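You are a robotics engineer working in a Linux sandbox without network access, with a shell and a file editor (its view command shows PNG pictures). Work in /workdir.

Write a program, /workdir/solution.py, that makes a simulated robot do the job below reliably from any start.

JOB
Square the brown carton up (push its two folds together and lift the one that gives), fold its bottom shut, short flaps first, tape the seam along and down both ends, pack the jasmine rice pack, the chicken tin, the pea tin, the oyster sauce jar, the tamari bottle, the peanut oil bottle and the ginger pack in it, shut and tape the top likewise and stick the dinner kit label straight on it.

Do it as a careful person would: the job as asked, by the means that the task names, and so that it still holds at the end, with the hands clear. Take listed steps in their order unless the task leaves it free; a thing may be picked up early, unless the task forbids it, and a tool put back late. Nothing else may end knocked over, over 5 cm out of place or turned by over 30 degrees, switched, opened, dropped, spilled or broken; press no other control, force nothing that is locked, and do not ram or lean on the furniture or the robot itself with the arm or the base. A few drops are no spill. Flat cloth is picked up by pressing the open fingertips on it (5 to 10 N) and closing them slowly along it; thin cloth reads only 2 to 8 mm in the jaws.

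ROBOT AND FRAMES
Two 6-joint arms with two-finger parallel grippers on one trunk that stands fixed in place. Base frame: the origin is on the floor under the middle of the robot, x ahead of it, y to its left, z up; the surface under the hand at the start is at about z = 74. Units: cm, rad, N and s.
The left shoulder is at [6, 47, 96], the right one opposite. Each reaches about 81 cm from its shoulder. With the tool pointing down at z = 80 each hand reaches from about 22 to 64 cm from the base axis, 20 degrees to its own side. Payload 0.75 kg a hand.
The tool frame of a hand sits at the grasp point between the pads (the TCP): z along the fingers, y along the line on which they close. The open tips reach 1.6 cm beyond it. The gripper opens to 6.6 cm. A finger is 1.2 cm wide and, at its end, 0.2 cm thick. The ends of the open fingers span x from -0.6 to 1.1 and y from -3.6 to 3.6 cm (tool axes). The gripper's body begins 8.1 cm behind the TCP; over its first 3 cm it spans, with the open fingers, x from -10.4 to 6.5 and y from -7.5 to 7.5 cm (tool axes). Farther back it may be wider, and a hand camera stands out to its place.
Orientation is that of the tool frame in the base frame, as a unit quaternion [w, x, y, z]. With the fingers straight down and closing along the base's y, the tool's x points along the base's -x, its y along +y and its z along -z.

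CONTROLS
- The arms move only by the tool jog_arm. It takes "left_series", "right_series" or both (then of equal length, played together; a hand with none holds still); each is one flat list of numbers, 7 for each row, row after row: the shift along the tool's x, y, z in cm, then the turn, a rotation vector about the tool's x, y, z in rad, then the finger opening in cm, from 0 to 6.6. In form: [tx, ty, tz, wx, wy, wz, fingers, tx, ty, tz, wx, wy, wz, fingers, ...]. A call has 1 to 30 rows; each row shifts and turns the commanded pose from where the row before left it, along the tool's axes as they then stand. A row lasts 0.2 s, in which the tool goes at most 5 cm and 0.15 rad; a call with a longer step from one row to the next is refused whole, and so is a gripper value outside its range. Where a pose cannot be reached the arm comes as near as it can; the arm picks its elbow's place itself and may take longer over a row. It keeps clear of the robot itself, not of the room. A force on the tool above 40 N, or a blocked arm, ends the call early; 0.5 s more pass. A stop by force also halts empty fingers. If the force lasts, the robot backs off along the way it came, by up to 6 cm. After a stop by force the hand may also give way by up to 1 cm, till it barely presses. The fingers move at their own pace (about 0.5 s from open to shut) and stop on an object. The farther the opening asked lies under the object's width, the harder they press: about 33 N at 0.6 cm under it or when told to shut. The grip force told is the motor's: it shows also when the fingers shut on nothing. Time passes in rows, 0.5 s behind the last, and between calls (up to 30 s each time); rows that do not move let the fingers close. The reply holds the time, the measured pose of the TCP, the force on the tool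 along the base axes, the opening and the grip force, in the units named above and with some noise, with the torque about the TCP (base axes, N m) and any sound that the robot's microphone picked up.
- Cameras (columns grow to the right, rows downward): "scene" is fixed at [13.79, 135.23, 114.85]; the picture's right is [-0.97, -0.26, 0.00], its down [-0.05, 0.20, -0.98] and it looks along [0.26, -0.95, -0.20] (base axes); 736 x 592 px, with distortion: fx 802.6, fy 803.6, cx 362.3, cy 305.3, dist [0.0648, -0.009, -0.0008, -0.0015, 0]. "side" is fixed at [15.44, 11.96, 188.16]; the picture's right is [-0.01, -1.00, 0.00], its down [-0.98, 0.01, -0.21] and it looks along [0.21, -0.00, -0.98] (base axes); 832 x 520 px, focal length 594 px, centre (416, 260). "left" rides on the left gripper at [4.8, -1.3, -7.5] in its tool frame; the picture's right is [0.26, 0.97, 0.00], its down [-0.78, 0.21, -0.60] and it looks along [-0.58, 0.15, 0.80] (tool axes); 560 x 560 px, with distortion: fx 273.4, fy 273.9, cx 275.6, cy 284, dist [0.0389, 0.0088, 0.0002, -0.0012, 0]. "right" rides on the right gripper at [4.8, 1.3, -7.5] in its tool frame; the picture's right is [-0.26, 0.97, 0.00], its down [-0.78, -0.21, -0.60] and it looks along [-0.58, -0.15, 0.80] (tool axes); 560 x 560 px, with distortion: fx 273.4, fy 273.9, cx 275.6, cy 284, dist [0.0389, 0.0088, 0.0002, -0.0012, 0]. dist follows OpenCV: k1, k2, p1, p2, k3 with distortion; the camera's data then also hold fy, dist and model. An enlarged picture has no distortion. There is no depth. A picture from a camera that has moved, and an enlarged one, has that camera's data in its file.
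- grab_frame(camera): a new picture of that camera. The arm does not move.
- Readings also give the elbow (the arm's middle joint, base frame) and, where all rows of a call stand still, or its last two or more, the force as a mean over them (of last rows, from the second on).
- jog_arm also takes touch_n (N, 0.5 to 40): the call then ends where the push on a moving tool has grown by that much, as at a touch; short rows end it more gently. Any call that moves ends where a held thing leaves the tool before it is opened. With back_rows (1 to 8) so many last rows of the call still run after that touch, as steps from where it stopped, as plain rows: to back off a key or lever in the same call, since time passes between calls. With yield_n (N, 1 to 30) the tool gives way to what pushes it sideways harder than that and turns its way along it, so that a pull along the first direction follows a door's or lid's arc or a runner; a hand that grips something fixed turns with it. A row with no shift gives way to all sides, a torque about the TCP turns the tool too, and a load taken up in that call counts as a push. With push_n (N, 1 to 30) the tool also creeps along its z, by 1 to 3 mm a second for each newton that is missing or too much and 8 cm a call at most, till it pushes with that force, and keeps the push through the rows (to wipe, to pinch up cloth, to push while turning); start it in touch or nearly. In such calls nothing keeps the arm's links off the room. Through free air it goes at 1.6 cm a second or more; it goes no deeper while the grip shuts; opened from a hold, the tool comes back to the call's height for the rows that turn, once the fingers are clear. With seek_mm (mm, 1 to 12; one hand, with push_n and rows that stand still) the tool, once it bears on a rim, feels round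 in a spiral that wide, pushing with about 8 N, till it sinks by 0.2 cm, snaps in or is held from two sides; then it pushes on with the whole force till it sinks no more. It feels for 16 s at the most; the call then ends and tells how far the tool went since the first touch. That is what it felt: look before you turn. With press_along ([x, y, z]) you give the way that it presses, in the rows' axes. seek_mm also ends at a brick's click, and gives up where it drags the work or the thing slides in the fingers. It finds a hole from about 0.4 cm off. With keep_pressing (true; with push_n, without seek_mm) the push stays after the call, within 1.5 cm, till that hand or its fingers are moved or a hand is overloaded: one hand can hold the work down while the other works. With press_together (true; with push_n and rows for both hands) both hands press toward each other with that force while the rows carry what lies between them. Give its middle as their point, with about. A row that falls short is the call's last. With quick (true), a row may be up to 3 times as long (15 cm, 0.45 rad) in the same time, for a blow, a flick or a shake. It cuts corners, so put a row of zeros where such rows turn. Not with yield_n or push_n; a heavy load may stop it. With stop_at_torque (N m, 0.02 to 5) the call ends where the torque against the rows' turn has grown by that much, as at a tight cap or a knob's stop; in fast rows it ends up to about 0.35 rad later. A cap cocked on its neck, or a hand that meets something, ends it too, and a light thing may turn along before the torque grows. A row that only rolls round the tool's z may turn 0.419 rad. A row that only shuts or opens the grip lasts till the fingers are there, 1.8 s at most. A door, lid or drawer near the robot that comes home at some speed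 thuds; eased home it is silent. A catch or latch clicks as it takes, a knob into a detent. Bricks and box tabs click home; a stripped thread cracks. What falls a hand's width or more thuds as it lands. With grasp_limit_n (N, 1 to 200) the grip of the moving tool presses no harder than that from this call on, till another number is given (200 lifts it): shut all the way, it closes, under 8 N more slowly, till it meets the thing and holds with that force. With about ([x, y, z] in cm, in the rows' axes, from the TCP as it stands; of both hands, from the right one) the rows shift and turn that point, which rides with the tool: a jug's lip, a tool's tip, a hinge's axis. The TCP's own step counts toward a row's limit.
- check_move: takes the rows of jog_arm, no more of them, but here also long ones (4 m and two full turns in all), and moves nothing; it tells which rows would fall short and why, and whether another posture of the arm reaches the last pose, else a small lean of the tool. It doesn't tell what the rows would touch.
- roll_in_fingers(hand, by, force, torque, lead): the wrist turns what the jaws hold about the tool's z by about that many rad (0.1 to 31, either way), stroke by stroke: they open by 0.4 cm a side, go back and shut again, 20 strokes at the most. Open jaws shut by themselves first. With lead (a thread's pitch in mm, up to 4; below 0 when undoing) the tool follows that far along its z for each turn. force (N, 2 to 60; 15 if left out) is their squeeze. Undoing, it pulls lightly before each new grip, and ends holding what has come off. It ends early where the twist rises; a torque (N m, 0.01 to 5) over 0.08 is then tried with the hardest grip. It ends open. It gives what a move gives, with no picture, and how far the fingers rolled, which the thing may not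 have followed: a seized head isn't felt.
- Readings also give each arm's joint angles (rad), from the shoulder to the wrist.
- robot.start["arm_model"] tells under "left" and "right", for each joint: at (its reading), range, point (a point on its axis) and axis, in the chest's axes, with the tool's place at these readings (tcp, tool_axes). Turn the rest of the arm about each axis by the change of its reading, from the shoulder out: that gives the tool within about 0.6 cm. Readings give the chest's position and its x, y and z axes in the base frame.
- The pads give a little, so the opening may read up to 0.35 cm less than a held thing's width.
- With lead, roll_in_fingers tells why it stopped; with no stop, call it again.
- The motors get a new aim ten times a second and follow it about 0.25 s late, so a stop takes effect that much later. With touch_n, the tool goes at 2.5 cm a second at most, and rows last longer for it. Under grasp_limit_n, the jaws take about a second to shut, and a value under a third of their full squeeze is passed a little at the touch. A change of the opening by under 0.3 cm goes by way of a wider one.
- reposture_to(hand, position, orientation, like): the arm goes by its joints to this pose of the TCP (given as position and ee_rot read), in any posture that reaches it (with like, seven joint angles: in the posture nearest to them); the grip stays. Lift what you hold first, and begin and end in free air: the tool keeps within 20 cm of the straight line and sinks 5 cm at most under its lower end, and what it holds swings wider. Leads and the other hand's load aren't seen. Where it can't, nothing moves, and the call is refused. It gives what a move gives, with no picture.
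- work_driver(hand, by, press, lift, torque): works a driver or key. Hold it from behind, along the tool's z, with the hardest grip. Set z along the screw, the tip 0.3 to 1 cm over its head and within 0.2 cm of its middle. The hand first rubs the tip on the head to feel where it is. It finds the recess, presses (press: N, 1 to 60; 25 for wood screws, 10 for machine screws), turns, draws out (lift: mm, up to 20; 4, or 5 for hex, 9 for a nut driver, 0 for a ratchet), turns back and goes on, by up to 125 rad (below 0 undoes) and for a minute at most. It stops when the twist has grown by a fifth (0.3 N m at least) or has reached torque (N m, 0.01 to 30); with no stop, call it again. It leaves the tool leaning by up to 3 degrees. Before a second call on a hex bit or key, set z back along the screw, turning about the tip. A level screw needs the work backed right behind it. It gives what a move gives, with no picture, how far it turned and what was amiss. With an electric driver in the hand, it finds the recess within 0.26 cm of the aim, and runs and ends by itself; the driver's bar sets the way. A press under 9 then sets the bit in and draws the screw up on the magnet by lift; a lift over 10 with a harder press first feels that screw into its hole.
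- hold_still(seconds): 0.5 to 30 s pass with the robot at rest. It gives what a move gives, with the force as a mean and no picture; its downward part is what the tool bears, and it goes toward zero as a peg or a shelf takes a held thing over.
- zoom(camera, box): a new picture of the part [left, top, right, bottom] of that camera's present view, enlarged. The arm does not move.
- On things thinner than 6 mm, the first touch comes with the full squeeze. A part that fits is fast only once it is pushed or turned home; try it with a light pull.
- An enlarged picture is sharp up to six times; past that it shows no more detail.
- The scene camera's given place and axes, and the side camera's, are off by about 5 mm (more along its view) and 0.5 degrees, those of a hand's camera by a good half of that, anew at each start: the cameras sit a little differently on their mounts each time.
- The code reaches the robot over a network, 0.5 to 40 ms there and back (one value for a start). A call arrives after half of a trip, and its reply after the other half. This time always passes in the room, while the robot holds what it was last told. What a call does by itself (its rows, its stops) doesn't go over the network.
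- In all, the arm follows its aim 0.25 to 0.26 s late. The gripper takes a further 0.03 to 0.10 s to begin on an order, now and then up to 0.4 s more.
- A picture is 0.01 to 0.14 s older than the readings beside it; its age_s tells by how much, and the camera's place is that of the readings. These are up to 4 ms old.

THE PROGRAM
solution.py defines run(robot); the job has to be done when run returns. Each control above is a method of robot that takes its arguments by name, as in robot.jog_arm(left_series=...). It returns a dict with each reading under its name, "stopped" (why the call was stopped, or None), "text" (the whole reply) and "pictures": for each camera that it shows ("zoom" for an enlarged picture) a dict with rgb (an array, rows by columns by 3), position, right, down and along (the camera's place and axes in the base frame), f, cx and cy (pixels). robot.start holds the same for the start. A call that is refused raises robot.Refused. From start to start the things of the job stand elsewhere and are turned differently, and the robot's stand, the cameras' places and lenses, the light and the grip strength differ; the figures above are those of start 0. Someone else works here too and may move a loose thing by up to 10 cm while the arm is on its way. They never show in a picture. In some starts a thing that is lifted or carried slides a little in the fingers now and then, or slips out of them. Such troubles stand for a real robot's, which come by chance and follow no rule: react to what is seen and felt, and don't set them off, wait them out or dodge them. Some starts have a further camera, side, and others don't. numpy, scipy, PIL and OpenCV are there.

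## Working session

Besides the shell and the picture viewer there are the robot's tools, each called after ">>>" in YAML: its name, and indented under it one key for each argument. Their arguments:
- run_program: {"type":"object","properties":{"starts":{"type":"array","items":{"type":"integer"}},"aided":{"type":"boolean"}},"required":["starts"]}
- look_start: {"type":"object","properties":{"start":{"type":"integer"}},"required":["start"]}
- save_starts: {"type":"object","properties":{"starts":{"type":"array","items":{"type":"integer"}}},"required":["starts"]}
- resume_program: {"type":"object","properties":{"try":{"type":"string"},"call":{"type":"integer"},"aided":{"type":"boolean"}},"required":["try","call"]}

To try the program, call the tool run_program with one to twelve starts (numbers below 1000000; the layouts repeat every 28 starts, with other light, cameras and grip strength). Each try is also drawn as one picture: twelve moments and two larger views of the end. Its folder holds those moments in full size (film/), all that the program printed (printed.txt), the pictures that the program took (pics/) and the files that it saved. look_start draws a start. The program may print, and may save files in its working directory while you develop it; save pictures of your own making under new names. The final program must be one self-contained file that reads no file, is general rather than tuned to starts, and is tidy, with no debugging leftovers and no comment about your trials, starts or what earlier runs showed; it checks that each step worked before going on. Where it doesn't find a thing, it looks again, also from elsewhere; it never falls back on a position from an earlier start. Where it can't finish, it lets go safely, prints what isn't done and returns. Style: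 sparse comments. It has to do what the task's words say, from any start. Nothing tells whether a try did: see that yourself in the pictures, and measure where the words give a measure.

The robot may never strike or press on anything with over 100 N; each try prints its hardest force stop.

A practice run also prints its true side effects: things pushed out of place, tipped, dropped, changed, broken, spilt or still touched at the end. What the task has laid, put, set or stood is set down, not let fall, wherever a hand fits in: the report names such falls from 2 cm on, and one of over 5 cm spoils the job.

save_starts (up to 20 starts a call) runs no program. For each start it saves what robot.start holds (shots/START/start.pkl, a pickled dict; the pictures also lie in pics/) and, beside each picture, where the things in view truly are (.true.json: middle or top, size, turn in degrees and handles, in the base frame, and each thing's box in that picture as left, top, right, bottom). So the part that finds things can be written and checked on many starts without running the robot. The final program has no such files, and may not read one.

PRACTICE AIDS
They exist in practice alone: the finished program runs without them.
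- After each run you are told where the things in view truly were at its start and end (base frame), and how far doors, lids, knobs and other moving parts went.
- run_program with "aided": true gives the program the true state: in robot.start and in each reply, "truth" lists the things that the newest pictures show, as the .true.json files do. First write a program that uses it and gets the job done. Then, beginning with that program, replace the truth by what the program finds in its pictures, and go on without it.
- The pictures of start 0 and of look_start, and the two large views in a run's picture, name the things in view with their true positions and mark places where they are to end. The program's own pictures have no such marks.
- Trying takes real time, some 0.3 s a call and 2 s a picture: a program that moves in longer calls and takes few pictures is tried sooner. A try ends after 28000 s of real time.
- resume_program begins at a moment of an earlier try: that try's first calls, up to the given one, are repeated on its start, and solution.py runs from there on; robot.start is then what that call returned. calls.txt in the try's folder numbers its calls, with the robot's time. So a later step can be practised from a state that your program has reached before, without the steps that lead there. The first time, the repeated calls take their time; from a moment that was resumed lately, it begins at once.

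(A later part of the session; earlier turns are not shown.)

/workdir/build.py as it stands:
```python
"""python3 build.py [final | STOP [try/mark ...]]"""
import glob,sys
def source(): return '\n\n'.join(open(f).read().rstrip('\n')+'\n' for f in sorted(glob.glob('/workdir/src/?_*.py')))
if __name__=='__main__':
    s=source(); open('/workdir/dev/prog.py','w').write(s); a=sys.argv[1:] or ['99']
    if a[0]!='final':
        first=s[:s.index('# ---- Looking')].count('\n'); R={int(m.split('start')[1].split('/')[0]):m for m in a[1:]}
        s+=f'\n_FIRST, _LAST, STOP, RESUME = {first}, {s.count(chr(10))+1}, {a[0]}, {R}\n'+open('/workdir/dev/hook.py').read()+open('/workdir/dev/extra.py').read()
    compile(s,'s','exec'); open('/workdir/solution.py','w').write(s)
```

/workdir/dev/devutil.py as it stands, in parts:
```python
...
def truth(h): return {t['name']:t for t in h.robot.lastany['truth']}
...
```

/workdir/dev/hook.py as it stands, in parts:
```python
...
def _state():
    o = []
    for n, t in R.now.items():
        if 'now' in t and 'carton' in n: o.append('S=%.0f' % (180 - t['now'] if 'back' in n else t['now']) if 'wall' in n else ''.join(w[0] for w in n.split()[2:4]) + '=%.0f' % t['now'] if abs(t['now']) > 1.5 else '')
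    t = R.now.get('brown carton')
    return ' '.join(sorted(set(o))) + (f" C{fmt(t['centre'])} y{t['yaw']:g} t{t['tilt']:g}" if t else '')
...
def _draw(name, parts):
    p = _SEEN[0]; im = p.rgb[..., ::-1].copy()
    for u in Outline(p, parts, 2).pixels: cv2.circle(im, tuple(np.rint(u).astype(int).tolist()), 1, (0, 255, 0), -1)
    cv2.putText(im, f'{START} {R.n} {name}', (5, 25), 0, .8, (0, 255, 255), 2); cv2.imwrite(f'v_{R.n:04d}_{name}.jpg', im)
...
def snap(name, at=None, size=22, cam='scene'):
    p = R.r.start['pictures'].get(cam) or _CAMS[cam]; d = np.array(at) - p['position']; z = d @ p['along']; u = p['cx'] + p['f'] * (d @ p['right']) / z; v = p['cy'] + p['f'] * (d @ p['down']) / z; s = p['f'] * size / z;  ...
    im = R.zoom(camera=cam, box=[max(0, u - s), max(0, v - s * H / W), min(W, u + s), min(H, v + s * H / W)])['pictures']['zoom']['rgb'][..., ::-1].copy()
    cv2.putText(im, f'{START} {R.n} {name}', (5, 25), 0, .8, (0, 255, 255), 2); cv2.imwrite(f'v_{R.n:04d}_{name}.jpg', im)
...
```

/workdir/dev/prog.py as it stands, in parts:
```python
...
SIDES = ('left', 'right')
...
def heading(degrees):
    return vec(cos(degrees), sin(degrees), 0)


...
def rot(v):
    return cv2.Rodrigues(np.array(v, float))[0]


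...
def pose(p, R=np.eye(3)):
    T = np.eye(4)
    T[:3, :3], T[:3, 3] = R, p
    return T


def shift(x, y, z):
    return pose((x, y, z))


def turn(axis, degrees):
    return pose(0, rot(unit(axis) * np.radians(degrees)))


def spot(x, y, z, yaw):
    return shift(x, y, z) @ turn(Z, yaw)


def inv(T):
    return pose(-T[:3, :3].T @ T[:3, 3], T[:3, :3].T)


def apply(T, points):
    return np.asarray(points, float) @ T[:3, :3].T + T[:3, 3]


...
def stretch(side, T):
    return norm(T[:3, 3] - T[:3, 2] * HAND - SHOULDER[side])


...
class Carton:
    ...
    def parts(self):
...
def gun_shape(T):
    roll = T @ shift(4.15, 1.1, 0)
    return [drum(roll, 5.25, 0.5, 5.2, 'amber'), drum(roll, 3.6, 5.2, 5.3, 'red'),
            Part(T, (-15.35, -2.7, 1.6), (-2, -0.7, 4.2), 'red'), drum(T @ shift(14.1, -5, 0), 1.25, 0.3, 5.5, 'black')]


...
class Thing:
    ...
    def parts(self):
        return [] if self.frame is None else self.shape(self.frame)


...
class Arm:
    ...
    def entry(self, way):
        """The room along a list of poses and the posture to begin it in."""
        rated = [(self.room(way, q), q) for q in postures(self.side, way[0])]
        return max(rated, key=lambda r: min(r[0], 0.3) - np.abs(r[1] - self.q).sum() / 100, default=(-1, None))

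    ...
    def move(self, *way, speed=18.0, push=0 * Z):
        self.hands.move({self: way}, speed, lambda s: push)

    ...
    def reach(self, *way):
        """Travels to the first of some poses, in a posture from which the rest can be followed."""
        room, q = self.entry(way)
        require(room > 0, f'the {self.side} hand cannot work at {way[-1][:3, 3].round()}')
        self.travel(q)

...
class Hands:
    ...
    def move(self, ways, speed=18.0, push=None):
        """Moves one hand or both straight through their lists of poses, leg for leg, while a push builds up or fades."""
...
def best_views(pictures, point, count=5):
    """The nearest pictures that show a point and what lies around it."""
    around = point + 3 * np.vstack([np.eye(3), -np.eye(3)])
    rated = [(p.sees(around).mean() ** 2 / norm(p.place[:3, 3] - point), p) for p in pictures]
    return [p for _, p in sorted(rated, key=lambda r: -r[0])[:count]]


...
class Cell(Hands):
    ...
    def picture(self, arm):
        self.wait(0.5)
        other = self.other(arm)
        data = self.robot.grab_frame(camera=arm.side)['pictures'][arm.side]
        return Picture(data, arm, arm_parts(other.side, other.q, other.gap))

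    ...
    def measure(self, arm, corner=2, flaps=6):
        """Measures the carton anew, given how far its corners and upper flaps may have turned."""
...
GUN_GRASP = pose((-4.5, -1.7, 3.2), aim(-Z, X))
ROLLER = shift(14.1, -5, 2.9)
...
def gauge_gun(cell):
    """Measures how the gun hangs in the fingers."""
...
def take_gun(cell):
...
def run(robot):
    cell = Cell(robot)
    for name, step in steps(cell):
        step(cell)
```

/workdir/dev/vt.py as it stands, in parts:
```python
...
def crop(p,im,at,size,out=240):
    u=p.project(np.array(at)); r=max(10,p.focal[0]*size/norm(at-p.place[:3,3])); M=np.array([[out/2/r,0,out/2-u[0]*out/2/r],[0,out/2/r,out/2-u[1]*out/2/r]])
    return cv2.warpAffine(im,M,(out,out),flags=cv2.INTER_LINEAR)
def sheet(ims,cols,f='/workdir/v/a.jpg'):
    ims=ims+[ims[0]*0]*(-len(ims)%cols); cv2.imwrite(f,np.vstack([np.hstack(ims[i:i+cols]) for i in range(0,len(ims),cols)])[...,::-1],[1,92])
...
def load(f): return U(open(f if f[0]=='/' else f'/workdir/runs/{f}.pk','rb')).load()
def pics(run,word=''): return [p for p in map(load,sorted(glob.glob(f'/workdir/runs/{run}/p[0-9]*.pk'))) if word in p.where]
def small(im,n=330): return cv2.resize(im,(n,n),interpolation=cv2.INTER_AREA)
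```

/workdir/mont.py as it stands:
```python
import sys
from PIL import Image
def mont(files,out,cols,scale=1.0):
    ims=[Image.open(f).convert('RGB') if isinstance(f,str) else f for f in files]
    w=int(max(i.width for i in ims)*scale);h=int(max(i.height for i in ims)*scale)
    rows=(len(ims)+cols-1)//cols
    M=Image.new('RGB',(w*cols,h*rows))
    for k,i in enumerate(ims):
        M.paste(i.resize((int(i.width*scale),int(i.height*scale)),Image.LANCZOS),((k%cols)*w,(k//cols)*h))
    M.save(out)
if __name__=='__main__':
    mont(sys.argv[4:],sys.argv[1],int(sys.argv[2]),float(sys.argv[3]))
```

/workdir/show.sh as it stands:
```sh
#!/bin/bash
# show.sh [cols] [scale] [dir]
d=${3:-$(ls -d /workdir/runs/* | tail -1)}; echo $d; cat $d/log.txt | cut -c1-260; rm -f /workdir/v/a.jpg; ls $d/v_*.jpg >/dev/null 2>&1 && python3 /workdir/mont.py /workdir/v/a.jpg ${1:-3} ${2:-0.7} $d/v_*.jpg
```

```bash
cd /workdir; cut -c1-200 runs/065_start4/moves.txt | sed 's/roll:[0-9]*//; s/ S=92.*C(/ C(/' | sed -n 6,50p; ./show.sh >/dev/null; sed -n 1,60p dev/vt.py
```

```text
211 369.1 tape:1534 take_gun:1507 | r (45.4,-30.3,96.4) e(0.0,-0.3,-0.8) F[-1, 0, -9] g2.16 C(44.1,0.6,87.7) y161 t90
212 374.4 tape:1535 | r (58.9,-15.3,110.2) e(0.0,-0.2,1.3) F[0, 1, -1] g2.16 R(15.9,0.4,-1.8) C(44.1,0.6,87.7) y161 t90
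  gun 214 (0.4,0.1,-0.1,-0.3,5.3,-1.2) sup 0.46/43 ('(0.4,0.6,1.1)', '(0.5,0.7,0.0)')
215 377.2 tape:1537  | r (57.7,-14.6,107.1) e(0.7,-0.7,-0.2) F[19, 4, -1] g2.16 R(14.0,-0.2,-4.9) C(44.1,0.6,87.7) y161 t90
216 378.1 tape:1538  | r (55.8,-13.6,107.1) e(-0.8,0.2,-0.1) F[18, 1, -2] g2.45 R(10.2,-0.4,-4.4) P6-1.7 C(44.0,0.5,87.7) y160 t90
217 379.2 tape:1539  | r (55.8,-13.4,109.1) e(-0.9,0.3,-0.0) F[4, -2, -11] g2.49 R(10.0,-0.3,-2.3) P6-2.2 C(43.9,0.4,87.8) y160 t90
218 380.4 tape:1540  | r (55.8,-13.5,110.6) e(-0.9,0.3,-0.2) F[6, -1, -10] g2.49 R(9.9,-0.4,-0.8) P6-2.0 C(43.9,0.4,87.8) y160 t90
219 381.3 tape:1541  | r (56.7,-13.6,111.6) e(-0.3,0.3,0.1) F[-1, -1, -8] g2.28 R(11.9,0.1,-0.2) P1-0.9 C(43.9,0.4,87.8) y160 t90
220 383.8 tape:1542  | r (53.1,-12.2,115.1) e(0.3,-0.0,0.1) F[15, 6, 2] g2.16 R(10.6,0.3,2.6) C(43.9,0.4,87.8) y160 t90
   -- 221 {'heard': 'rip'}
221 384.8 tape:1544  | r (52.4,-12.4,114.7) e(-0.4,-0.3,0.8) F[10, 4, 15] g2.16 R(10.4,-0.4,2.2) P7-0.1 C(44.1,0.5,87.6) y160 t90
   -- 222 {'heard': 'rip'}
222 386.7 tape:1545  | r (48.0,-10.7,114.8) e(-0.0,-0.7,0.8) F[10, 2, 15] g2.16 R(5.8,-0.7,2.3) P7-2.3 C(44.1,0.5,87.6) y160 t90
   -- 223 {'heard': 'rip'}
223 388.7 tape:1546  | r (43.4,-8.7,114.8) e(0.0,-0.7,0.8) F[9, 4, 16] g2.16 R(0.8,-0.5,2.3) P7-2.4 C(44.1,0.5,87.6) y160 t90
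   -- 224 {'heard': 'rip'}
224 390.2 tape:1547 | l (34.2,10.2,99.6) e(-0.2,-0.2,-0.3) F[6, -7, 0] g6.59 C(44.1,0.5,87.6) y160 t90
   -- 225 {'heard': 'rip'}
225 392.5 tape:1548  | r (37.3,-5.9,114.9) e(0.0,-0.5,0.8) F[8, 5, 16] g2.16 R(-4.3,-0.4,2.2) P7-1.6 C(44.0,0.5,87.6) y160 t90
226 394.0 tape:1550 | l (46.9,3.1,98.3) e(-0.2,0.1,0.4) F[-11, 6, -2] g6.59 C(44.0,0.4,87.6) y160 t90
227 395.7 tape:1551 | l (45.0,-2.1,95.2) e(-0.2,-0.2,0.3) F[1, 0, 4] g6.59 C(44.0,0.4,87.6) y160 t90
228 396.8 tape:1552 | l (45.0,-2.0,94.6) e(-0.1,0.0,-0.3) F[0, 0, 17] g6.56 P8-0.2 C(44.0,0.5,87.6) y160 t90
   -- 229 {'heard': 'rip'}
229 398.8 tape:1553  | r (32.4,-3.7,114.9) e(0.2,-0.5,0.7) F[6, 5, 14] g2.16 R(-9.7,-0.4,2.2) P7-2.6 C(44.1,0.6,87.6) y160 t90
230 400.3 tape:1554  | r (29.2,-2.1,114.3) e(0.2,-0.4,0.5) F[2, 4, 1] g2.16 R(-11.4,-0.1,1.6) P2-2.0 C(44.1,0.6,87.6) y160 t90
231 406.1 tape:1555  | r (14.5,4.4,104.3) e(0.2,-0.2,0.3) F[-2, 2, -1] g2.16 R(-12.7,-0.1,-0.9) C(44.1,0.6,87.6) y160 t90
   -- 232 {'heard': 'rip'}
232 407.0 tape:1556  | r (14.9,3.8,103.9) e(0.7,-0.8,0.7) F[-4, 4, 0] g2.32 R(-11.2,-0.8,-0.1) P6-3.1 C(44.1,0.6,87.6) y160 t90
233 408.1 tape:1557  | r (15.0,3.7,101.7) e(0.8,-0.9,0.8) F[-5, 4, 0] g2.33 R(-11.0,-1.0,-2.2) P6-4.2 C(44.1,0.6,87.6) y160 t90
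234 409.2 tape:1558  | r (15.0,3.7,99.7) e(0.8,-0.9,0.8) F[-4, 4, 1] g2.35 R(-11.0,-1.0,-4.2) P6-4.5 C(44.1,0.6,87.6) y160 t90
235 413.6 tape:1559  | r (22.3,1.2,115.7) e(0.1,0.0,0.0) F[1, 0, -10] g2.18 R(-17.9,0.2,3.0) C(44.1,0.6,87.6) y160 t90
   -- 236 {'heard': 'snap'}
236 415.3 tape:1560 | r (24.3,-16.8,122.2) e(0.0,0.0,0.5) F[3, 6, 0] g2.18 R(-8.8,-15.3,9.5) C(44.1,0.6,87.6) y160 t90
238 424.4 tape:1561 return_gun:1516 | r (45.5,-30.0,97.2) e(0.2,-0.0,0.0) F[1, 1, 0] g2.15 R(29.5,-12.7,-6.0) C(44.1,0.6,87.6) y160 t90
239 426.1 tape:1561 return_gun:1517 | r (45.6,-29.9,89.0) e(0.3,0.1,0.8) F[-3, 1, 8] g2.21 R(29.6,-12.4,-14.0) C(44.0,0.6,87.6) y160 t90
240 428.2 tape:1561 return_gun:1520 | r (41.6,-31.0,77.2) e(0.2,-0.3,-0.0) F[3, 0, 7] g2.21 C(44.0,0.6,87.6) y160 t90
241 429.2 tape:1561 return_gun:1521 | r (41.4,-31.0,77.0) e(-0.0,-0.3,-0.2) F[2, 0, 3] g4.47 C(44.0,0.6,87.6) y160 t90
242 430.9 tape:1561 return_gun:1522 | r (45.5,-30.4,97.1) e(0.2,-0.4,-0.1) F[-2, 0, -5] g4.47 C(44.0,0.6,87.6) y160 t90
243 432.2 tape:1562 | l (44.9,7.8,100.6) e(-0.2,-0.2,-0.4) F[10, -6, 0] g6.62 C(43.6,1.1,87.6) y161 t90
244 435.8 tape:1563 | l (33.7,42.1,107.4) e(-0.1,0.1,-0.2) F[7, -2, 3] g6.62  C(43.6,1.1,87.6) y161 t90
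245 440.5 tape:1564 measure:1015 look:919 | r (43.2,-22.6,106.5) e(0.1,-0.3,-0.1) F[-1, 0, -5] g6.57 C(43.6,1.1,87.6) y161 t90
  measure 247 sup 0.79/119 at(40.8,-6.3) y-19 S92 [90, 90, 90, 90] err(-0.4,0.4,0.0)-0 | S=92 bb=90 fb=90 lb=91 rb=93
248 443.9 tape:1565 tape_gaps:1574 look:919 | r (41.8,-14.2,107.4) e(0.3,-0.2,0.0) F[6, 4, 0] g6.57 C(43.6,1.1,87.6) y161 t90
251 446.4 tape:1565 tape_gaps:1574 look:919 | r (52.2,-21.4,101.6) e(0.1,-0.4,-0.2) F[3, 0, 4] g6.57 C(43.6,1.1,87.6) y161 t90
254 450.1 tape:1565 tape_gaps:1574 look:919 | l (26.4,9.1,100.2) e(0.0,-0.1,-0.3) F[1, 1, 4] g6.62 C(43.6,1.1,87.6) y161 t90
"""offline vision test helpers"""
import sys,pickle,time,os; sys.path[:0]=['/workdir','/workdir/dev']
import build; open('/workdir/dev/prog.py','w').write(build.source())
from prog import *
np.set_printoptions(precision=2,suppress=True,linewidth=200)
class A:
    gap=6.6
    def __init__(s,side): s.side=side; s.errors=np.zeros(18)
    def offset(s,q,e): return np.radians(e[:6]+e[6:12]*weight_torques(s.side,q))
def survey(s,errors=None):
    D,T=pickle.load(open(f'/workdir/data/survey{s}.pkl','rb')); arms={k:A(k) for k in SIDES}; P=[]
    if errors is not None: arms['left'].errors,arms['right'].errors=errors[:18],errors[18:36]
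    for k,d,q in D:
        arms[k].reading=q[k]; o=SIDES[k=='left']; P.append(Picture(d,arms[k],arm_parts(o,q[o],6.6)))
    return P,T
def draw(p,parts,im=None,col=(0,255,0)):
    im=p.rgb.copy() if im is None else im
    for u in Outline(p,parts,2).pixels: im[tuple(np.clip(np.rint(u[::-1]).astype(int),0,559))]=col
    return im
def crop(p,im,at,size,out=240):
    u=p.project(np.array(at)); r=max(10,p.focal[0]*size/norm(at-p.place[:3,3])); M=np.array([[out/2/r,0,out/2-u[0]*out/2/r],[0,out/2/r,out/2-u[1]*out/2/r]])
    return cv2.warpAffine(im,M,(out,out),flags=cv2.INTER_LINEAR)
def sheet(ims,cols,f='/workdir/v/a.jpg'):
    ims=ims+[ims[0]*0]*(-len(ims)%cols); cv2.imwrite(f,np.vstack([np.hstack(ims[i:i+cols]) for i in range(0,len(ims),cols)])[...,::-1],[1,92])
STARTS=(1,9,14,15,16,20,21,25)
def tpose(T,n): t=T[n]; return spot(*t['centre'][:2],74,t['yaw']+90*('label' in n))
import prog,glob
class U(pickle.Unpickler):
    def persistent_load(s,n): return getattr(prog,n,None)
def _pset(p,d): vars(p).update(d,rgb=np.ascontiguousarray(cv2.imdecode(d['rgb'],1)[...,::-1]),clear=cv2.imdecode(d['clear'],0))
Picture.__setstate__=_pset
def load(f): return U(open(f if f[0]=='/' else f'/workdir/runs/{f}.pk','rb')).load()
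def pics(run,word=''): return [p for p in map(load,sorted(glob.glob(f'/workdir/runs/{run}/p[0-9]*.pk'))) if word in p.where]
def small(im,n=330): return cv2.resize(im,(n,n),interpolation=cv2.INTER_AREA)
```

```bash
cd /workdir; cat > dev/tp.py <<'E'
"""tp.py run... : the tape check pictures"""
from vt import *
ims=[]
for r in sys.argv[1:]:
  for d in sorted(glob.glob(f'/workdir/runs/{r}*')):
    r=d.split('/')[-1]
    for p in pics(r,'tape_gaps'):
        t=p.truth.get('brown carton'); 
        c=np.array(t['centre']); n=heading(t['yaw']+90); c=c+8*n; c[2]+=4
        im=crop(p,p.rgb,c,17,300); cv2.putText(im,f'{r} {p.n}',(3,14),0,.5,(255,255,0),1); ims.append(im)
sheet(ims,min(6,len(ims)))
E
cd dev; python3 tp.py 065; grep "  tape " ../runs/065_start4/log.txt
```

```text
  tape 446876544567899999999 000000000 999999700 7
```

View /workdir/v/a.jpg

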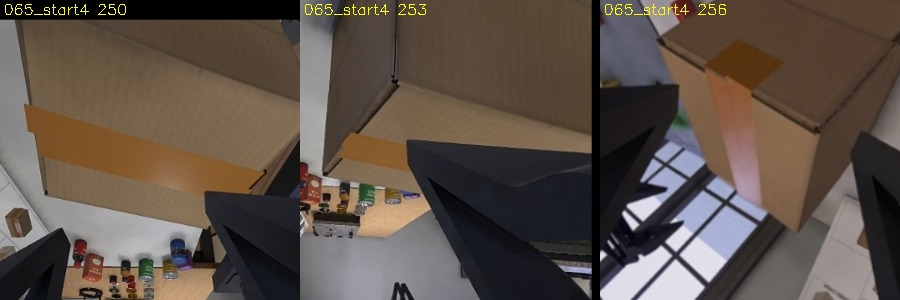

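```bash
cd /workdir; for s in 0 2 4 5 16 21; do echo == $s; grep -E -B1 "tape:15(38|39|40) " runs/064_start$s/moves.txt | grep -v "^--" | sed 's/roll:[0-9]*//; s/ S=.*//' | cut -c1-150; grep "  gun" runs/064_start$s/log.txt; done; ls runs/064_start0 | grep -v "^p0\|^v_"; sed -n 248,252p runs/064_start0/calls.txt | cut -c1-300; ls v | head -50
```

```text
== 0
255 422.8 tape:1537  | r (57.1,-13.4,106.9) e(0.4,-0.1,-0.7) F[20, 8, 1] g2.18
256 423.5 tape:1538  | r (55.9,-13.2,107.0) e(-0.5,0.0,-0.5) F[14, 2, -4] g2.32 P4-0.6
   -- 257 {'heard': 'rip'}
257 424.6 tape:1539  | r (55.7,-13.2,109.9) e(-0.7,-0.0,0.5) F[-13, -10, -14] g2.31 P4-0.9
258 425.7 tape:1540  | r (55.7,-13.2,111.9) e(-0.7,-0.0,0.4) F[-8, -9, -10] g2.31 P4-0.9
  gun 254 (0.5,0.0,0.1,-1.0,-9.1,2.9) sup 0.55/47 ('(0.7,0.4,-0.3)', '(0.8,-0.0,0.7)')
== 2
233 408.6 tape:1537  | r (56.8,-13.5,106.7) e(0.3,0.1,-0.6) F[20, 8, 1] g2.17
234 409.6 tape:1538  | r (55.9,-13.3,106.8) e(-0.3,0.1,-0.3) F[13, 2, -4] g2.35 P4-0.6
   -- 235 {'heard': 'rip'}
235 410.9 tape:1539  | r (55.7,-13.3,109.4) e(-0.5,0.1,0.3) F[-12, -10, -12] g2.35 P4-0.9
   -- 236 {'heard': 'rip'}
236 412.1 tape:1540  | r (55.6,-13.3,111.3) e(-0.5,0.1,0.2) F[-13, -10, -14] g2.35 P4-1.0
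  gun 232 (0.3,-0.1,-0.2,0.1,-10.2,3.5) sup 0.58/42 ('(0.5,0.3,-0.3)', '(0.7,-0.2,0.7)')
== 4
215 377.2 tape:1537  | r (57.6,-14.3,107.2) e(0.6,-0.4,-0.2) F[18, 4, -1] g2.15
216 378.0 tape:1538  | r (56.5,-13.8,107.1) e(-0.2,-0.1,0.0) F[18, 3, -2] g2.32 P4-0.5
217 379.1 tape:1539  | r (56.3,-13.5,108.8) e(-0.3,0.2,-0.3) F[5, -2, -10] g2.35 P4-0.9
218 380.2 tape:1540  | r (56.3,-13.6,110.9) e(-0.4,0.2,-0.2) F[5, -1, -10] g2.35 P4-0.8
  gun 214 (0.4,0.1,-0.2,-0.7,7.7,0.0) sup 0.50/43 ('(0.7,0.7,0.7)', '(0.7,0.6,0.3)')
== 5
   -- 273 {'heard': 'rip'}
273 452.4 tape:1538  | r (55.5,-14.7,106.9) e(-0.2,0.1,-0.5) F[16, 2, -3] g2.31 P4-0.1
274 453.5 tape:1539  | r (55.4,-14.7,108.7) e(-0.3,0.1,-0.7) F[5, -2, -11] g2.36 P4-0.4
   -- 275 {'heard': 'rip'}
275 454.6 tape:1540  | r (55.3,-14.6,111.0) e(-0.4,0.2,-0.5) F[5, -2, -10] g2.36 P4-0.5
  gun 271 (0.6,0.0,0.0,0.6,6.4,0.2) sup 0.46/41 ('(0.0,-0.1,-0.2)', '(0.1,-0.2,0.0)')
== 16
320 523.4 tape:1537  | r (56.5,-14.1,106.5) e(0.5,-0.1,-0.8) F[18, 6, 0] g2.17
321 524.5 tape:1538  | r (55.2,-13.8,106.3) e(-0.4,-0.0,-0.8) F[13, 3, -4] g2.35 P4-0.7
322 525.6 tape:1539  | r (55.2,-13.8,109.1) e(-0.5,0.0,0.0) F[-6, -6, -10] g2.35 P4-0.9
323 526.7 tape:1540  | r (55.1,-13.7,111.3) e(-0.6,0.0,0.2) F[-7, -7, -8] g2.34 P4-1.0
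  gun 319 (0.2,-0.1,-0.1,-0.1,-7.0,3.5) sup 0.39/40 ('(0.9,0.9,-1.3)', '(1.2,0.4,0.4)')
== 21
240 421.2 tape:1537  | r (57.6,-12.7,106.9) e(0.4,0.0,-0.3) F[20, 6, 1] g2.14
241 422.2 tape:1538  | r (56.4,-12.4,106.4) e(-0.5,0.2,-0.7) F[11, 1, -6] g2.35 P4-0.6
   -- 242 {'heard': 'rip'}
242 423.4 tape:1539  | r (56.3,-12.3,109.0) e(-0.6,0.3,-0.1) F[-6, -5, -10] g2.36 P4-1.2
   -- 243 {'heard': 'rip'}
243 424.6 tape:1540  | r (56.2,-12.3,111.4) e(-0.7,0.2,0.4) F[-12, -9, -12] g2.36 P4-1.2
  gun 239 (0.2,0.0,-0.2,-0.5,-1.1,1.5) sup 0.56/36 ('(0.5,0.1,0.6)', '(0.5,-0.1,0.8)')
calls.txt
film
film.png
log.txt
m1.pk
m2.pk
m3.pk
m4.pk
m5.pk
m6.pk
m7.pk
moves.txt
pics
printed.txt
solution.py
248 406.7 s jog_arm
249 407.9 s jog_arm
250 411.1 s jog_arm
251 417.7 s jog_arm
252 420.0 s jog_arm
a.jpg
a.png
b.jpg
```

```bash
cd /workdir; for s in 0 2 4 5 16 21; do echo == $s; sed -n '1,/^# m7/p' runs/064_start$s/log.txt | grep measure | tail -1 | cut -c1-120; grep -E "tape:1539 " runs/064_start$s/moves.txt | sed 's/.* S=/S=/' | cut -c1-150; done; cd dev; python3 - <<'E'
from vt import *
ims=[]
for s in (4,16,2,21):
    p=pics(f'064_start{s}','gauge')[0]; ims.append(small(p.rgb,420))
    print(p.truth['red tape gun'])
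p=[p for p in pics('064_start4','take_gun')][0]
ims.append(crop(p,p.rgb,np.array(p.truth['red tape gun']['centre'])+(6,0,0),13,420))
p=[p for p in pics('064_start16','take_gun')][0]
ims.append(crop(p,p.rgb,np.array(p.truth['red tape gun']['centre']),18,420))
sheet(ims,3)
E
```

```text
== 0
  measure 232 sup 0.87/120 at(40.0,-6.3) y-24 S89 [84, 0, 91, -1] err(-0.1,0.2,0.0)-1 |  S=89 lb=85 rb=92
S=92 bb=90 fb=90 rb=92 C(44.0,1.0,87.8) y158 t90
== 2
  measure 210 sup 0.79/130 at(40.0,-6.3) y-25 S88 [85, 0, 93, -1] err(-0.2,0.2,0.0)0 |  S=88 lb=86 rb=91
S=91 bb=90 fb=90 rb=91 C(44.3,0.7,87.8) y155 t90
== 4
  measure 192 sup 0.87/126 at(40.2,-6.8) y-23 S92 [85, 0, 94, 0] err(-0.4,0.5,0.0)1 |  S=92 lb=84 rb=93
S=92 bb=90 fb=90 rb=93 C(44.0,0.5,87.7) y161 t90
== 5
  measure 248 sup 0.81/126 at(39.9,-6.4) y-28 S93 [86, -1, 94, 0] err(0.0,-0.4,0.0)-1 |  S=92 lb=87 rb=94
S=92 bb=90 fb=90 rb=93 C(43.6,0.5,87.7) y153 t90
== 16
  measure 297 sup 0.86/123 at(39.5,-6.6) y-25 S88 [86, 0, 93, -1] err(-0.8,-0.1,0.0)-1 |  S=88 lb=87 rb=93
S=92 bb=90 fb=90 rb=93 C(44.5,0.7,87.7) y156 t90
== 21
  measure 217 sup 0.77/126 at(40.4,-6.0) y-22 S92 [84, 6, 93, -9] err(0.4,1.1,0.0)1 |  S=92 bb=-4 lb=84 rb=92
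S=91 bb=90 fb=90 rb=92 C(43.8,1.4,87.7) y160 t90
{'name': 'red tape gun', 'centre': [60.1, -17.3, 104.2], 'size': [30.7, 12.5, 5.8], 'yaw': -141.0, 'tilt': 82, 'foot_top_z': [88.2, 120.2], 'handles': [[59.7, -15.6, 113.6]]}
{'name': 'red tape gun', 'centre': [60.6, -14.0, 103.3], 'size': [30.7, 12.5, 5.8], 'yaw': 76.0, 'tilt': 108, 'foot_top_z': [87.5, 119.2], 'handles': [[58.3, -16.1, 112.3]]}
{'name': 'red tape gun', 'centre': [59.9, -14.6, 103.5], 'size': [30.7, 12.5, 5.8], 'yaw': 79.0, 'tilt': 106, 'foot_top_z': [87.5, 119.5], 'handles': [[57.8, -16.6, 112.6]]}
{'name': 'red tape gun', 'centre': [60.3, -14.5, 104.2], 'size': [30.7, 12.5, 5.8], 'yaw': 117.0, 'tilt': 93, 'foot_top_z': [88.4, 120.1], 'handles': [[59.1, -14.5, 113.6]]}Traceback (most recent call last):
  File "<stdin>", line 7, in <module>
KeyError: 'red tape gun'
```

View /workdir/v/a.jpg

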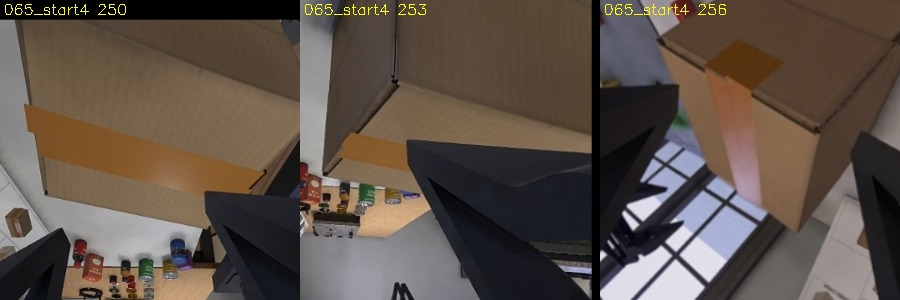

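```bash
cd /workdir/dev; python3 - <<'E'
from vt import *
ims=[]
for s in (4,16,21):
    p=pics(f'064_start{s}','gauge')[0]; ims.append(small(p.rgb,420))
for s in (4,21,2):
    c=load(f'064_start{s}/m7')[-1]
    P=pics(f'064_start{s}'); at=apply(c.gun.frame,(9,-2,3)); p=best_views(P,at)[0]
    ims.append(crop(p,p.rgb,at,11,420))
sheet(ims,3)
E
```

```text
(no output)
```

View /workdir/v/a.jpg

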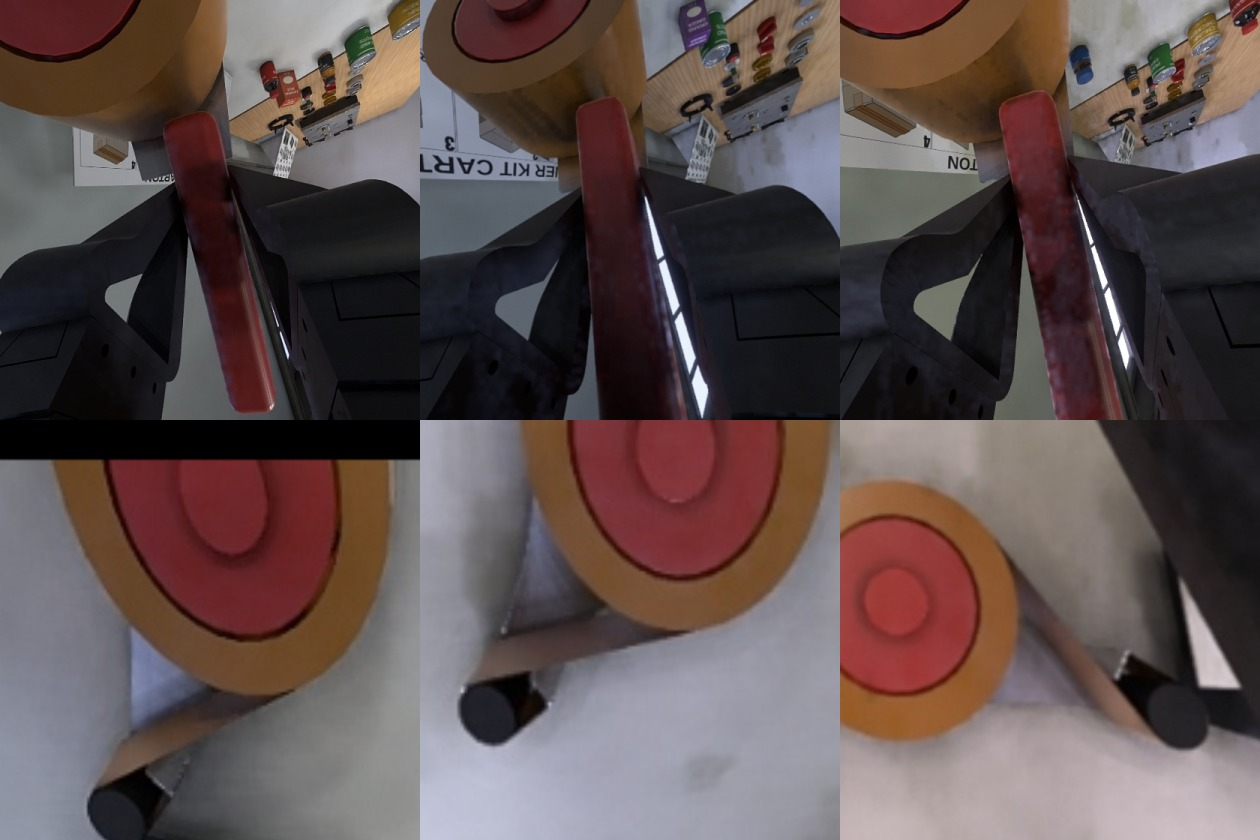

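```bash
cd /workdir; cat > dev/extra.py <<'E'
def tape(cell):
    def roller(x, z, angle):
        return top @ pose((x, 0, z), rot(Z*np.radians(skew)) @ np.column_stack([-Z, X, -Y])) @ turn(Z, angle) @ inv(right.hold @ ROLLER)
    def roll(push, *steps, speed=4):
        right.move(*[roller(*step) for step in steps], speed=speed, push=top[:3, :3] @ push)
    left, right = cell.left, cell.right
    cell.measure(right, 3, 1)
    top = cell.carton.top; skew = cell.carton.corner - 90
    take_gun(cell)
    right.reach(roller(12, 3.5, -5), roller(15.5, -3, -5), roller(10.7, 1.7, 0), roller(-13.5, 1, 10), roller(-12, -5.5, 65))
    gauge_gun(cell)
    cell.picture(left); _draw('L', gun_shape(right.at @ right.hold) + cell.carton.parts())
    roll(0 * X, (15, 3, -7), (15, -4.5, -7), (12.5, -4.5, -7))
    roll(-5 * X, (11.5, -4.5, -9))
    snap('wall', apply(top, (12, 0, -2)), 10)
    if 'side' in _CAMS: snap('wallt', apply(top, (12, 0, -2)), 12, 'side')
    roll(-5 * X, (11.5, -2.5, -9))
    roll(-5 * X, (11.5, -0.8, -9))
    cell.picture(left); _draw('L', gun_shape(right.at @ right.hold) + cell.carton.parts())
    cell.picture(right); _draw('R', gun_shape(right.at @ right.hold))
    raise Exception('stop')
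E
python3 build.py 8 064_start4/m7
```

```text
(no output)
```

>>> resume_program:
  try: "064_start4"
  call: 203
  aided: true

```text
start 4: the program ran to its end; ended at 371 s after 12 calls; force stops 0; side effects: kit carton back bottom is still touched; kit carton front bottom is still touched; kit gun is still touched; picture: runs/066_start4/film.png
truly, at the start (base frame, cm): brown carton middle [44.7, 13.0, 74.2], turned -90.0 degrees; jasmine rice pack middle [61.6, 50.4, 78.4], turned -43.0 degrees; brown carton inside top [39.7, 13.0, 82.3], turned -90.0 degrees; chicken tin middle [53.0, 29.6, 77.0], turned -158.0 degrees; pea tin middle [35.5, 29.0, 77.7], turned -3.0 degrees; oyster sauce jar middle [32.7, 40.2, 77.3], turned 85.0 degrees; tamari bottle middle [63.8, 40.1, 78.5], turned 74.0 degrees; peanut oil bottle middle [62.8, 27.7, 78.0], turned 22.0 degrees; ginger pack middle [29.8, 46.9, 77.0], turned 35.0 degrees; dinner kit label middle [66.7, -26.0, 81.5], turned -90.0 degrees; brown carton back bottom flap middle [35.1, -3.0, 75.1], turned to 0.0 degrees (shut 90.0, open 0.0); brown carton right bottom flap middle [35.5, -6.0, 74.5], turned to -0.0 degrees (shut 90.0, open 0.0); brown carton front bottom flap middle [35.1, 13.0, 74.2], turned to 0.0 degrees (shut 90.0, open 0.0); brown carton left bottom flap middle [35.5, 16.0, 74.8], turned to 0.0 degrees (shut 90.0, open 0.0); brown carton back wall middle [44.7, -3.0, 75.1], turned to 178.0 degrees (shut 90.0, open 0.0); brown carton right wall middle [44.7, -6.0, 74.5], turned to 2.0 degrees (shut 90.0, open 0.0)
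truly, at the end (base frame, cm): brown carton middle [44.1, 0.6, 87.7], turned 161.0 degrees; jasmine rice pack middle [61.6, 50.4, 78.4], turned -43.0 degrees; brown carton inside top [41.4, -7.1, 92.7], turned 161.0 degrees; chicken tin middle [33.9, 53.8, 77.0], turned -129.0 degrees; pea tin middle [42.7, 53.8, 77.7], turned 36.0 degrees; oyster sauce jar middle [32.7, 40.2, 77.3], turned 85.0 degrees; tamari bottle middle [63.8, 40.1, 78.5], turned 74.0 degrees; peanut oil bottle middle [50.3, 54.0, 78.0], turned 54.0 degrees; ginger pack middle [29.8, 46.9, 77.0], turned 35.0 degrees; dinner kit label middle [66.7, -26.0, 81.5], turned -90.0 degrees; brown carton right bottom flap middle [34.9, -4.7, 92.7], turned to 92.6 degrees (shut 90.0, open 0.0); red tape gun middle [49.9, -28.4, 95.8], turned 10.0 degrees; brown carton right wall middle [31.1, -3.5, 87.6], turned to 91.9 degrees (shut 90.0, open 0.0); brown carton front bottom flap middle [42.7, -3.2, 93.3], turned to 90.4 degrees (shut 90.0, open 0.0); brown carton back bottom flap middle [40.5, -11.1, 93.3], turned to 90.3 degrees (shut 90.0, open 0.0); brown carton back wall middle [39.2, -15.0, 87.7], turned to 88.1 degrees (shut 90.0, open 0.0)
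truly, parts that move: brown carton back bottom flap turns from 90 (shut) to 0 (open) degrees: 0 at the start, 0 to 90.3 on the way, 90.3 at the end; brown carton right bottom flap turns from 90 (shut) to 0 (open) degrees: -0 at the start, -0 to 92.6 on the way, 92.6 at the end; brown carton front bottom flap turns from 90 (shut) to 0 (open) degrees: 0 at the start, 0 to 90.4 on the way, 90.4 at the end; brown carton left bottom flap turns from 90 (shut) to 0 (open) degrees: 0 at the start, 0 to 90.6 on the way, 90.6 at the end; brown carton back wall turns from 90 (shut) to 0 (open) degrees: 178 at the start, 88.1 to 178 on the way, 88.1 at the end; brown carton right wall turns from 90 (shut) to 0 (open) degrees: 2 at the start, 2 to 92 on the way, 91.9 at the end
the right hand cannot work at [15.  1. 99.]
```

```bash
cd /workdir; d=$(ls -d runs/* | tail -1); cut -c1-200 $d/moves.txt | sed 's/roll:[0-9]*//; s/ S=9.*C(/ C(/'; ./show.sh >/dev/null
```

```text
204 352.9 measure:1015 look:919 | r (34.3,-19.1,108.1) e(-0.0,-0.2,-0.1) F[0, -1, -5] g6.57 C(44.1,0.6,87.7) y161 t90
  measure 206 sup 0.76/120 at(41.4,-6.6) y-18 S92 [90, 90, 90, 90] err(-0.4,0.6,-0.1)1 | S=92 bb=90 fb=90 lb=90 rb=93
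208 362.5 take_gun:1501 approach:1473 | r (45.5,-30.1,97.1) e(0.1,-0.2,-0.1) F[-10, -3, -4] g6.57 C(44.1,0.6,87.7) y161 t90
  sight 210 q0.85 moved 0.2 tape(-0.5,0.4)-0
211 364.4 take_gun:1501 approach:1475 | r (45.6,-30.3,97.2) e(0.2,-0.3,-0.0) F[-6, -2, -2] g6.57 C(44.1,0.6,87.7) y161 t90
212 366.8 take_gun:1504 | r (41.4,-30.9,76.9) e(-0.0,-0.2,-0.3) F[2, 2, 3] g4.49 C(44.1,0.6,87.7) y161 t90
213 368.0 take_gun:1506 | r (41.4,-30.9,76.9) e(-0.0,-0.2,-0.3) F[0, -1, 2] g2.18 C(44.1,0.6,87.7) y161 t90
214 371.2 take_gun:1507 | r (45.3,-30.3,96.4) e(-0.1,-0.3,-0.8) F[-1, 0, -9] g2.18 C(44.1,0.6,87.7) y161 t90
FAIL 7 tape the bottom Trouble('the right hand cannot work at [15.  1. 99.]') [('attempt', 1668), ('reach', 550), ('require', 21)]
```

View /workdir/v/a.jpg

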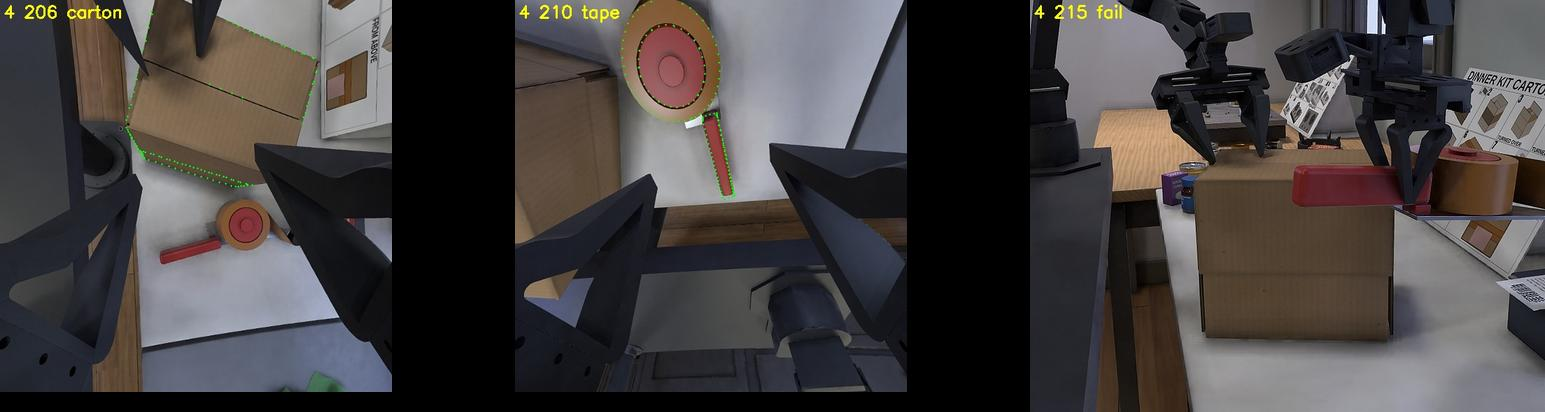

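```bash
cd /workdir/dev; cat > k1.py <<'E'
from vt import *
class R: start={s+'_joint angles':[0,0,0,1.5,0,1.5,0] for s in SIDES}|{s+'_finger_gap':6 for s in SIDES}
H=Hands(R); arm=H.right
def hold(p): return shift(0,0,.7)@turn(Y,-p)@shift(0,0,-.7)@inv(GUN_GRASP)
def roller(top,p,x,z,a): return top@pose((x,0,z),np.column_stack([-Z,X,-Y]))@turn(Z,a)@inv(hold(p)@ROLLER)
for name,(x,y,z) in (('bottom',(40.5,-6.5,93.2)),('bottom2',(40.5,-1.5,93.2)),('top',(40,-1,85.4)),('top2',(39,-4,85.4))):
  print(name)
  for p in (0,20,35,55):
    o=[]
    for yaw in (-18,-22,-26,-30,-34,-38):
        top=spot(x,y,z,yaw)
        far=[l for l in range(0,61,5) if arm.entry([roller(top,p,14,-4.5,-l),roller(top,p,12.5,2.5,-l),roller(top,p,10,2.5,0)])[0]>.05 and stretch('right',roller(top,p,13,0,-l))<59.5]
        near=[l for l in range(40,81,4) if arm.entry([roller(top,p,10,2.5,0),roller(top,p,-13.5,1,10),roller(top,p,-13,-1,l),roller(top,p,-12.5,-5.5,l)])[0]>.05 and stretch('right',roller(top,p,-13,-1,l))<59.5]
        o.append(f'{yaw}: far {max(far,default=-1):3d} near {max(near,default=-1):3d}')
    print('  p',p,' | '.join(o))
E
python3 k1.py
```

```text
bottom
  p 0 -18: far  55 near  80 | -22: far  60 near  80 | -26: far  60 near  80 | -30: far  60 near  80 | -34: far  60 near  80 | -38: far  60 near  80
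  p 20 -18: far  25 near  -1 | -22: far  35 near  -1 | -26: far  50 near  -1 | -30: far  60 near  80 | -34: far  60 near  80 | -38: far  60 near  80
  p 35 -18: far   5 near  80 | -22: far  15 near  80 | -26: far  20 near  80 | -30: far  30 near  80 | -34: far  50 near  80 | -38: far  60 near  80
  p 55 -18: far  -1 near  -1 | -22: far  -1 near  -1 | -26: far  -1 near  80 | -30: far   0 near  80 | -34: far   5 near  80 | -38: far  15 near  52
bottom2
  p 0 -18: far  50 near  80 | -22: far  60 near  80 | -26: far  60 near  80 | -30: far  60 near  80 | -34: far  60 near  80 | -38: far  60 near  80
  p 20 -18: far  15 near  -1 | -22: far  30 near  -1 | -26: far  45 near  80 | -30: far  60 near  80 | -34: far  60 near  80 | -38: far  60 near  80
  p 35 -18: far   0 near  80 | -22: far   5 near  80 | -26: far  15 near  80 | -30: far  25 near  80 | -34: far  45 near  80 | -38: far  60 near  80
  p 55 -18: far  -1 near  -1 | -22: far  -1 near  -1 | -26: far  -1 near  -1 | -30: far  -1 near  -1 | -34: far  -1 near  -1 | -38: far   0 near  -1
top
  p 0 -18: far  40 near  80 | -22: far  50 near  80 | -26: far  60 near  80 | -30: far  60 near  80 | -34: far  60 near  80 | -38: far  60 near  80
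  p 20 -18: far  30 near  -1 | -22: far  40 near  -1 | -26: far  45 near  -1 | -30: far  55 near  -1 | -34: far  60 near  -1 | -38: far  60 near  -1
  p 35 -18: far  15 near  80 | -22: far  20 near  80 | -26: far  30 near  80 | -30: far  40 near  80 | -34: far  50 near  76 | -38: far  60 near  68
  p 55 -18: far  -1 near  80 | -22: far  -1 near  80 | -26: far   0 near  76 | -30: far  10 near  64 | -34: far  20 near  48 | -38: far  30 near  -1
top2
  p 0 -18: far  50 near  80 | -22: far  55 near  80 | -26: far  60 near  80 | -30: far  60 near  80 | -34: far  60 near  80 | -38: far  60 near  80
  p 20 -18: far  35 near  -1 | -22: far  45 near  -1 | -26: far  50 near  -1 | -30: far  60 near  -1 | -34: far  60 near  -1 | -38: far  60 near  -1
  p 35 -18: far  20 near  80 | -22: far  25 near  80 | -26: far  35 near  80 | -30: far  50 near  80 | -34: far  55 near  80 | -38: far  60 near  76
  p 55 -18: far   0 near  80 | -22: far   5 near  80 | -26: far  10 near  80 | -30: far  20 near  76 | -34: far  25 near  64 | -38: far  40 near  48
```

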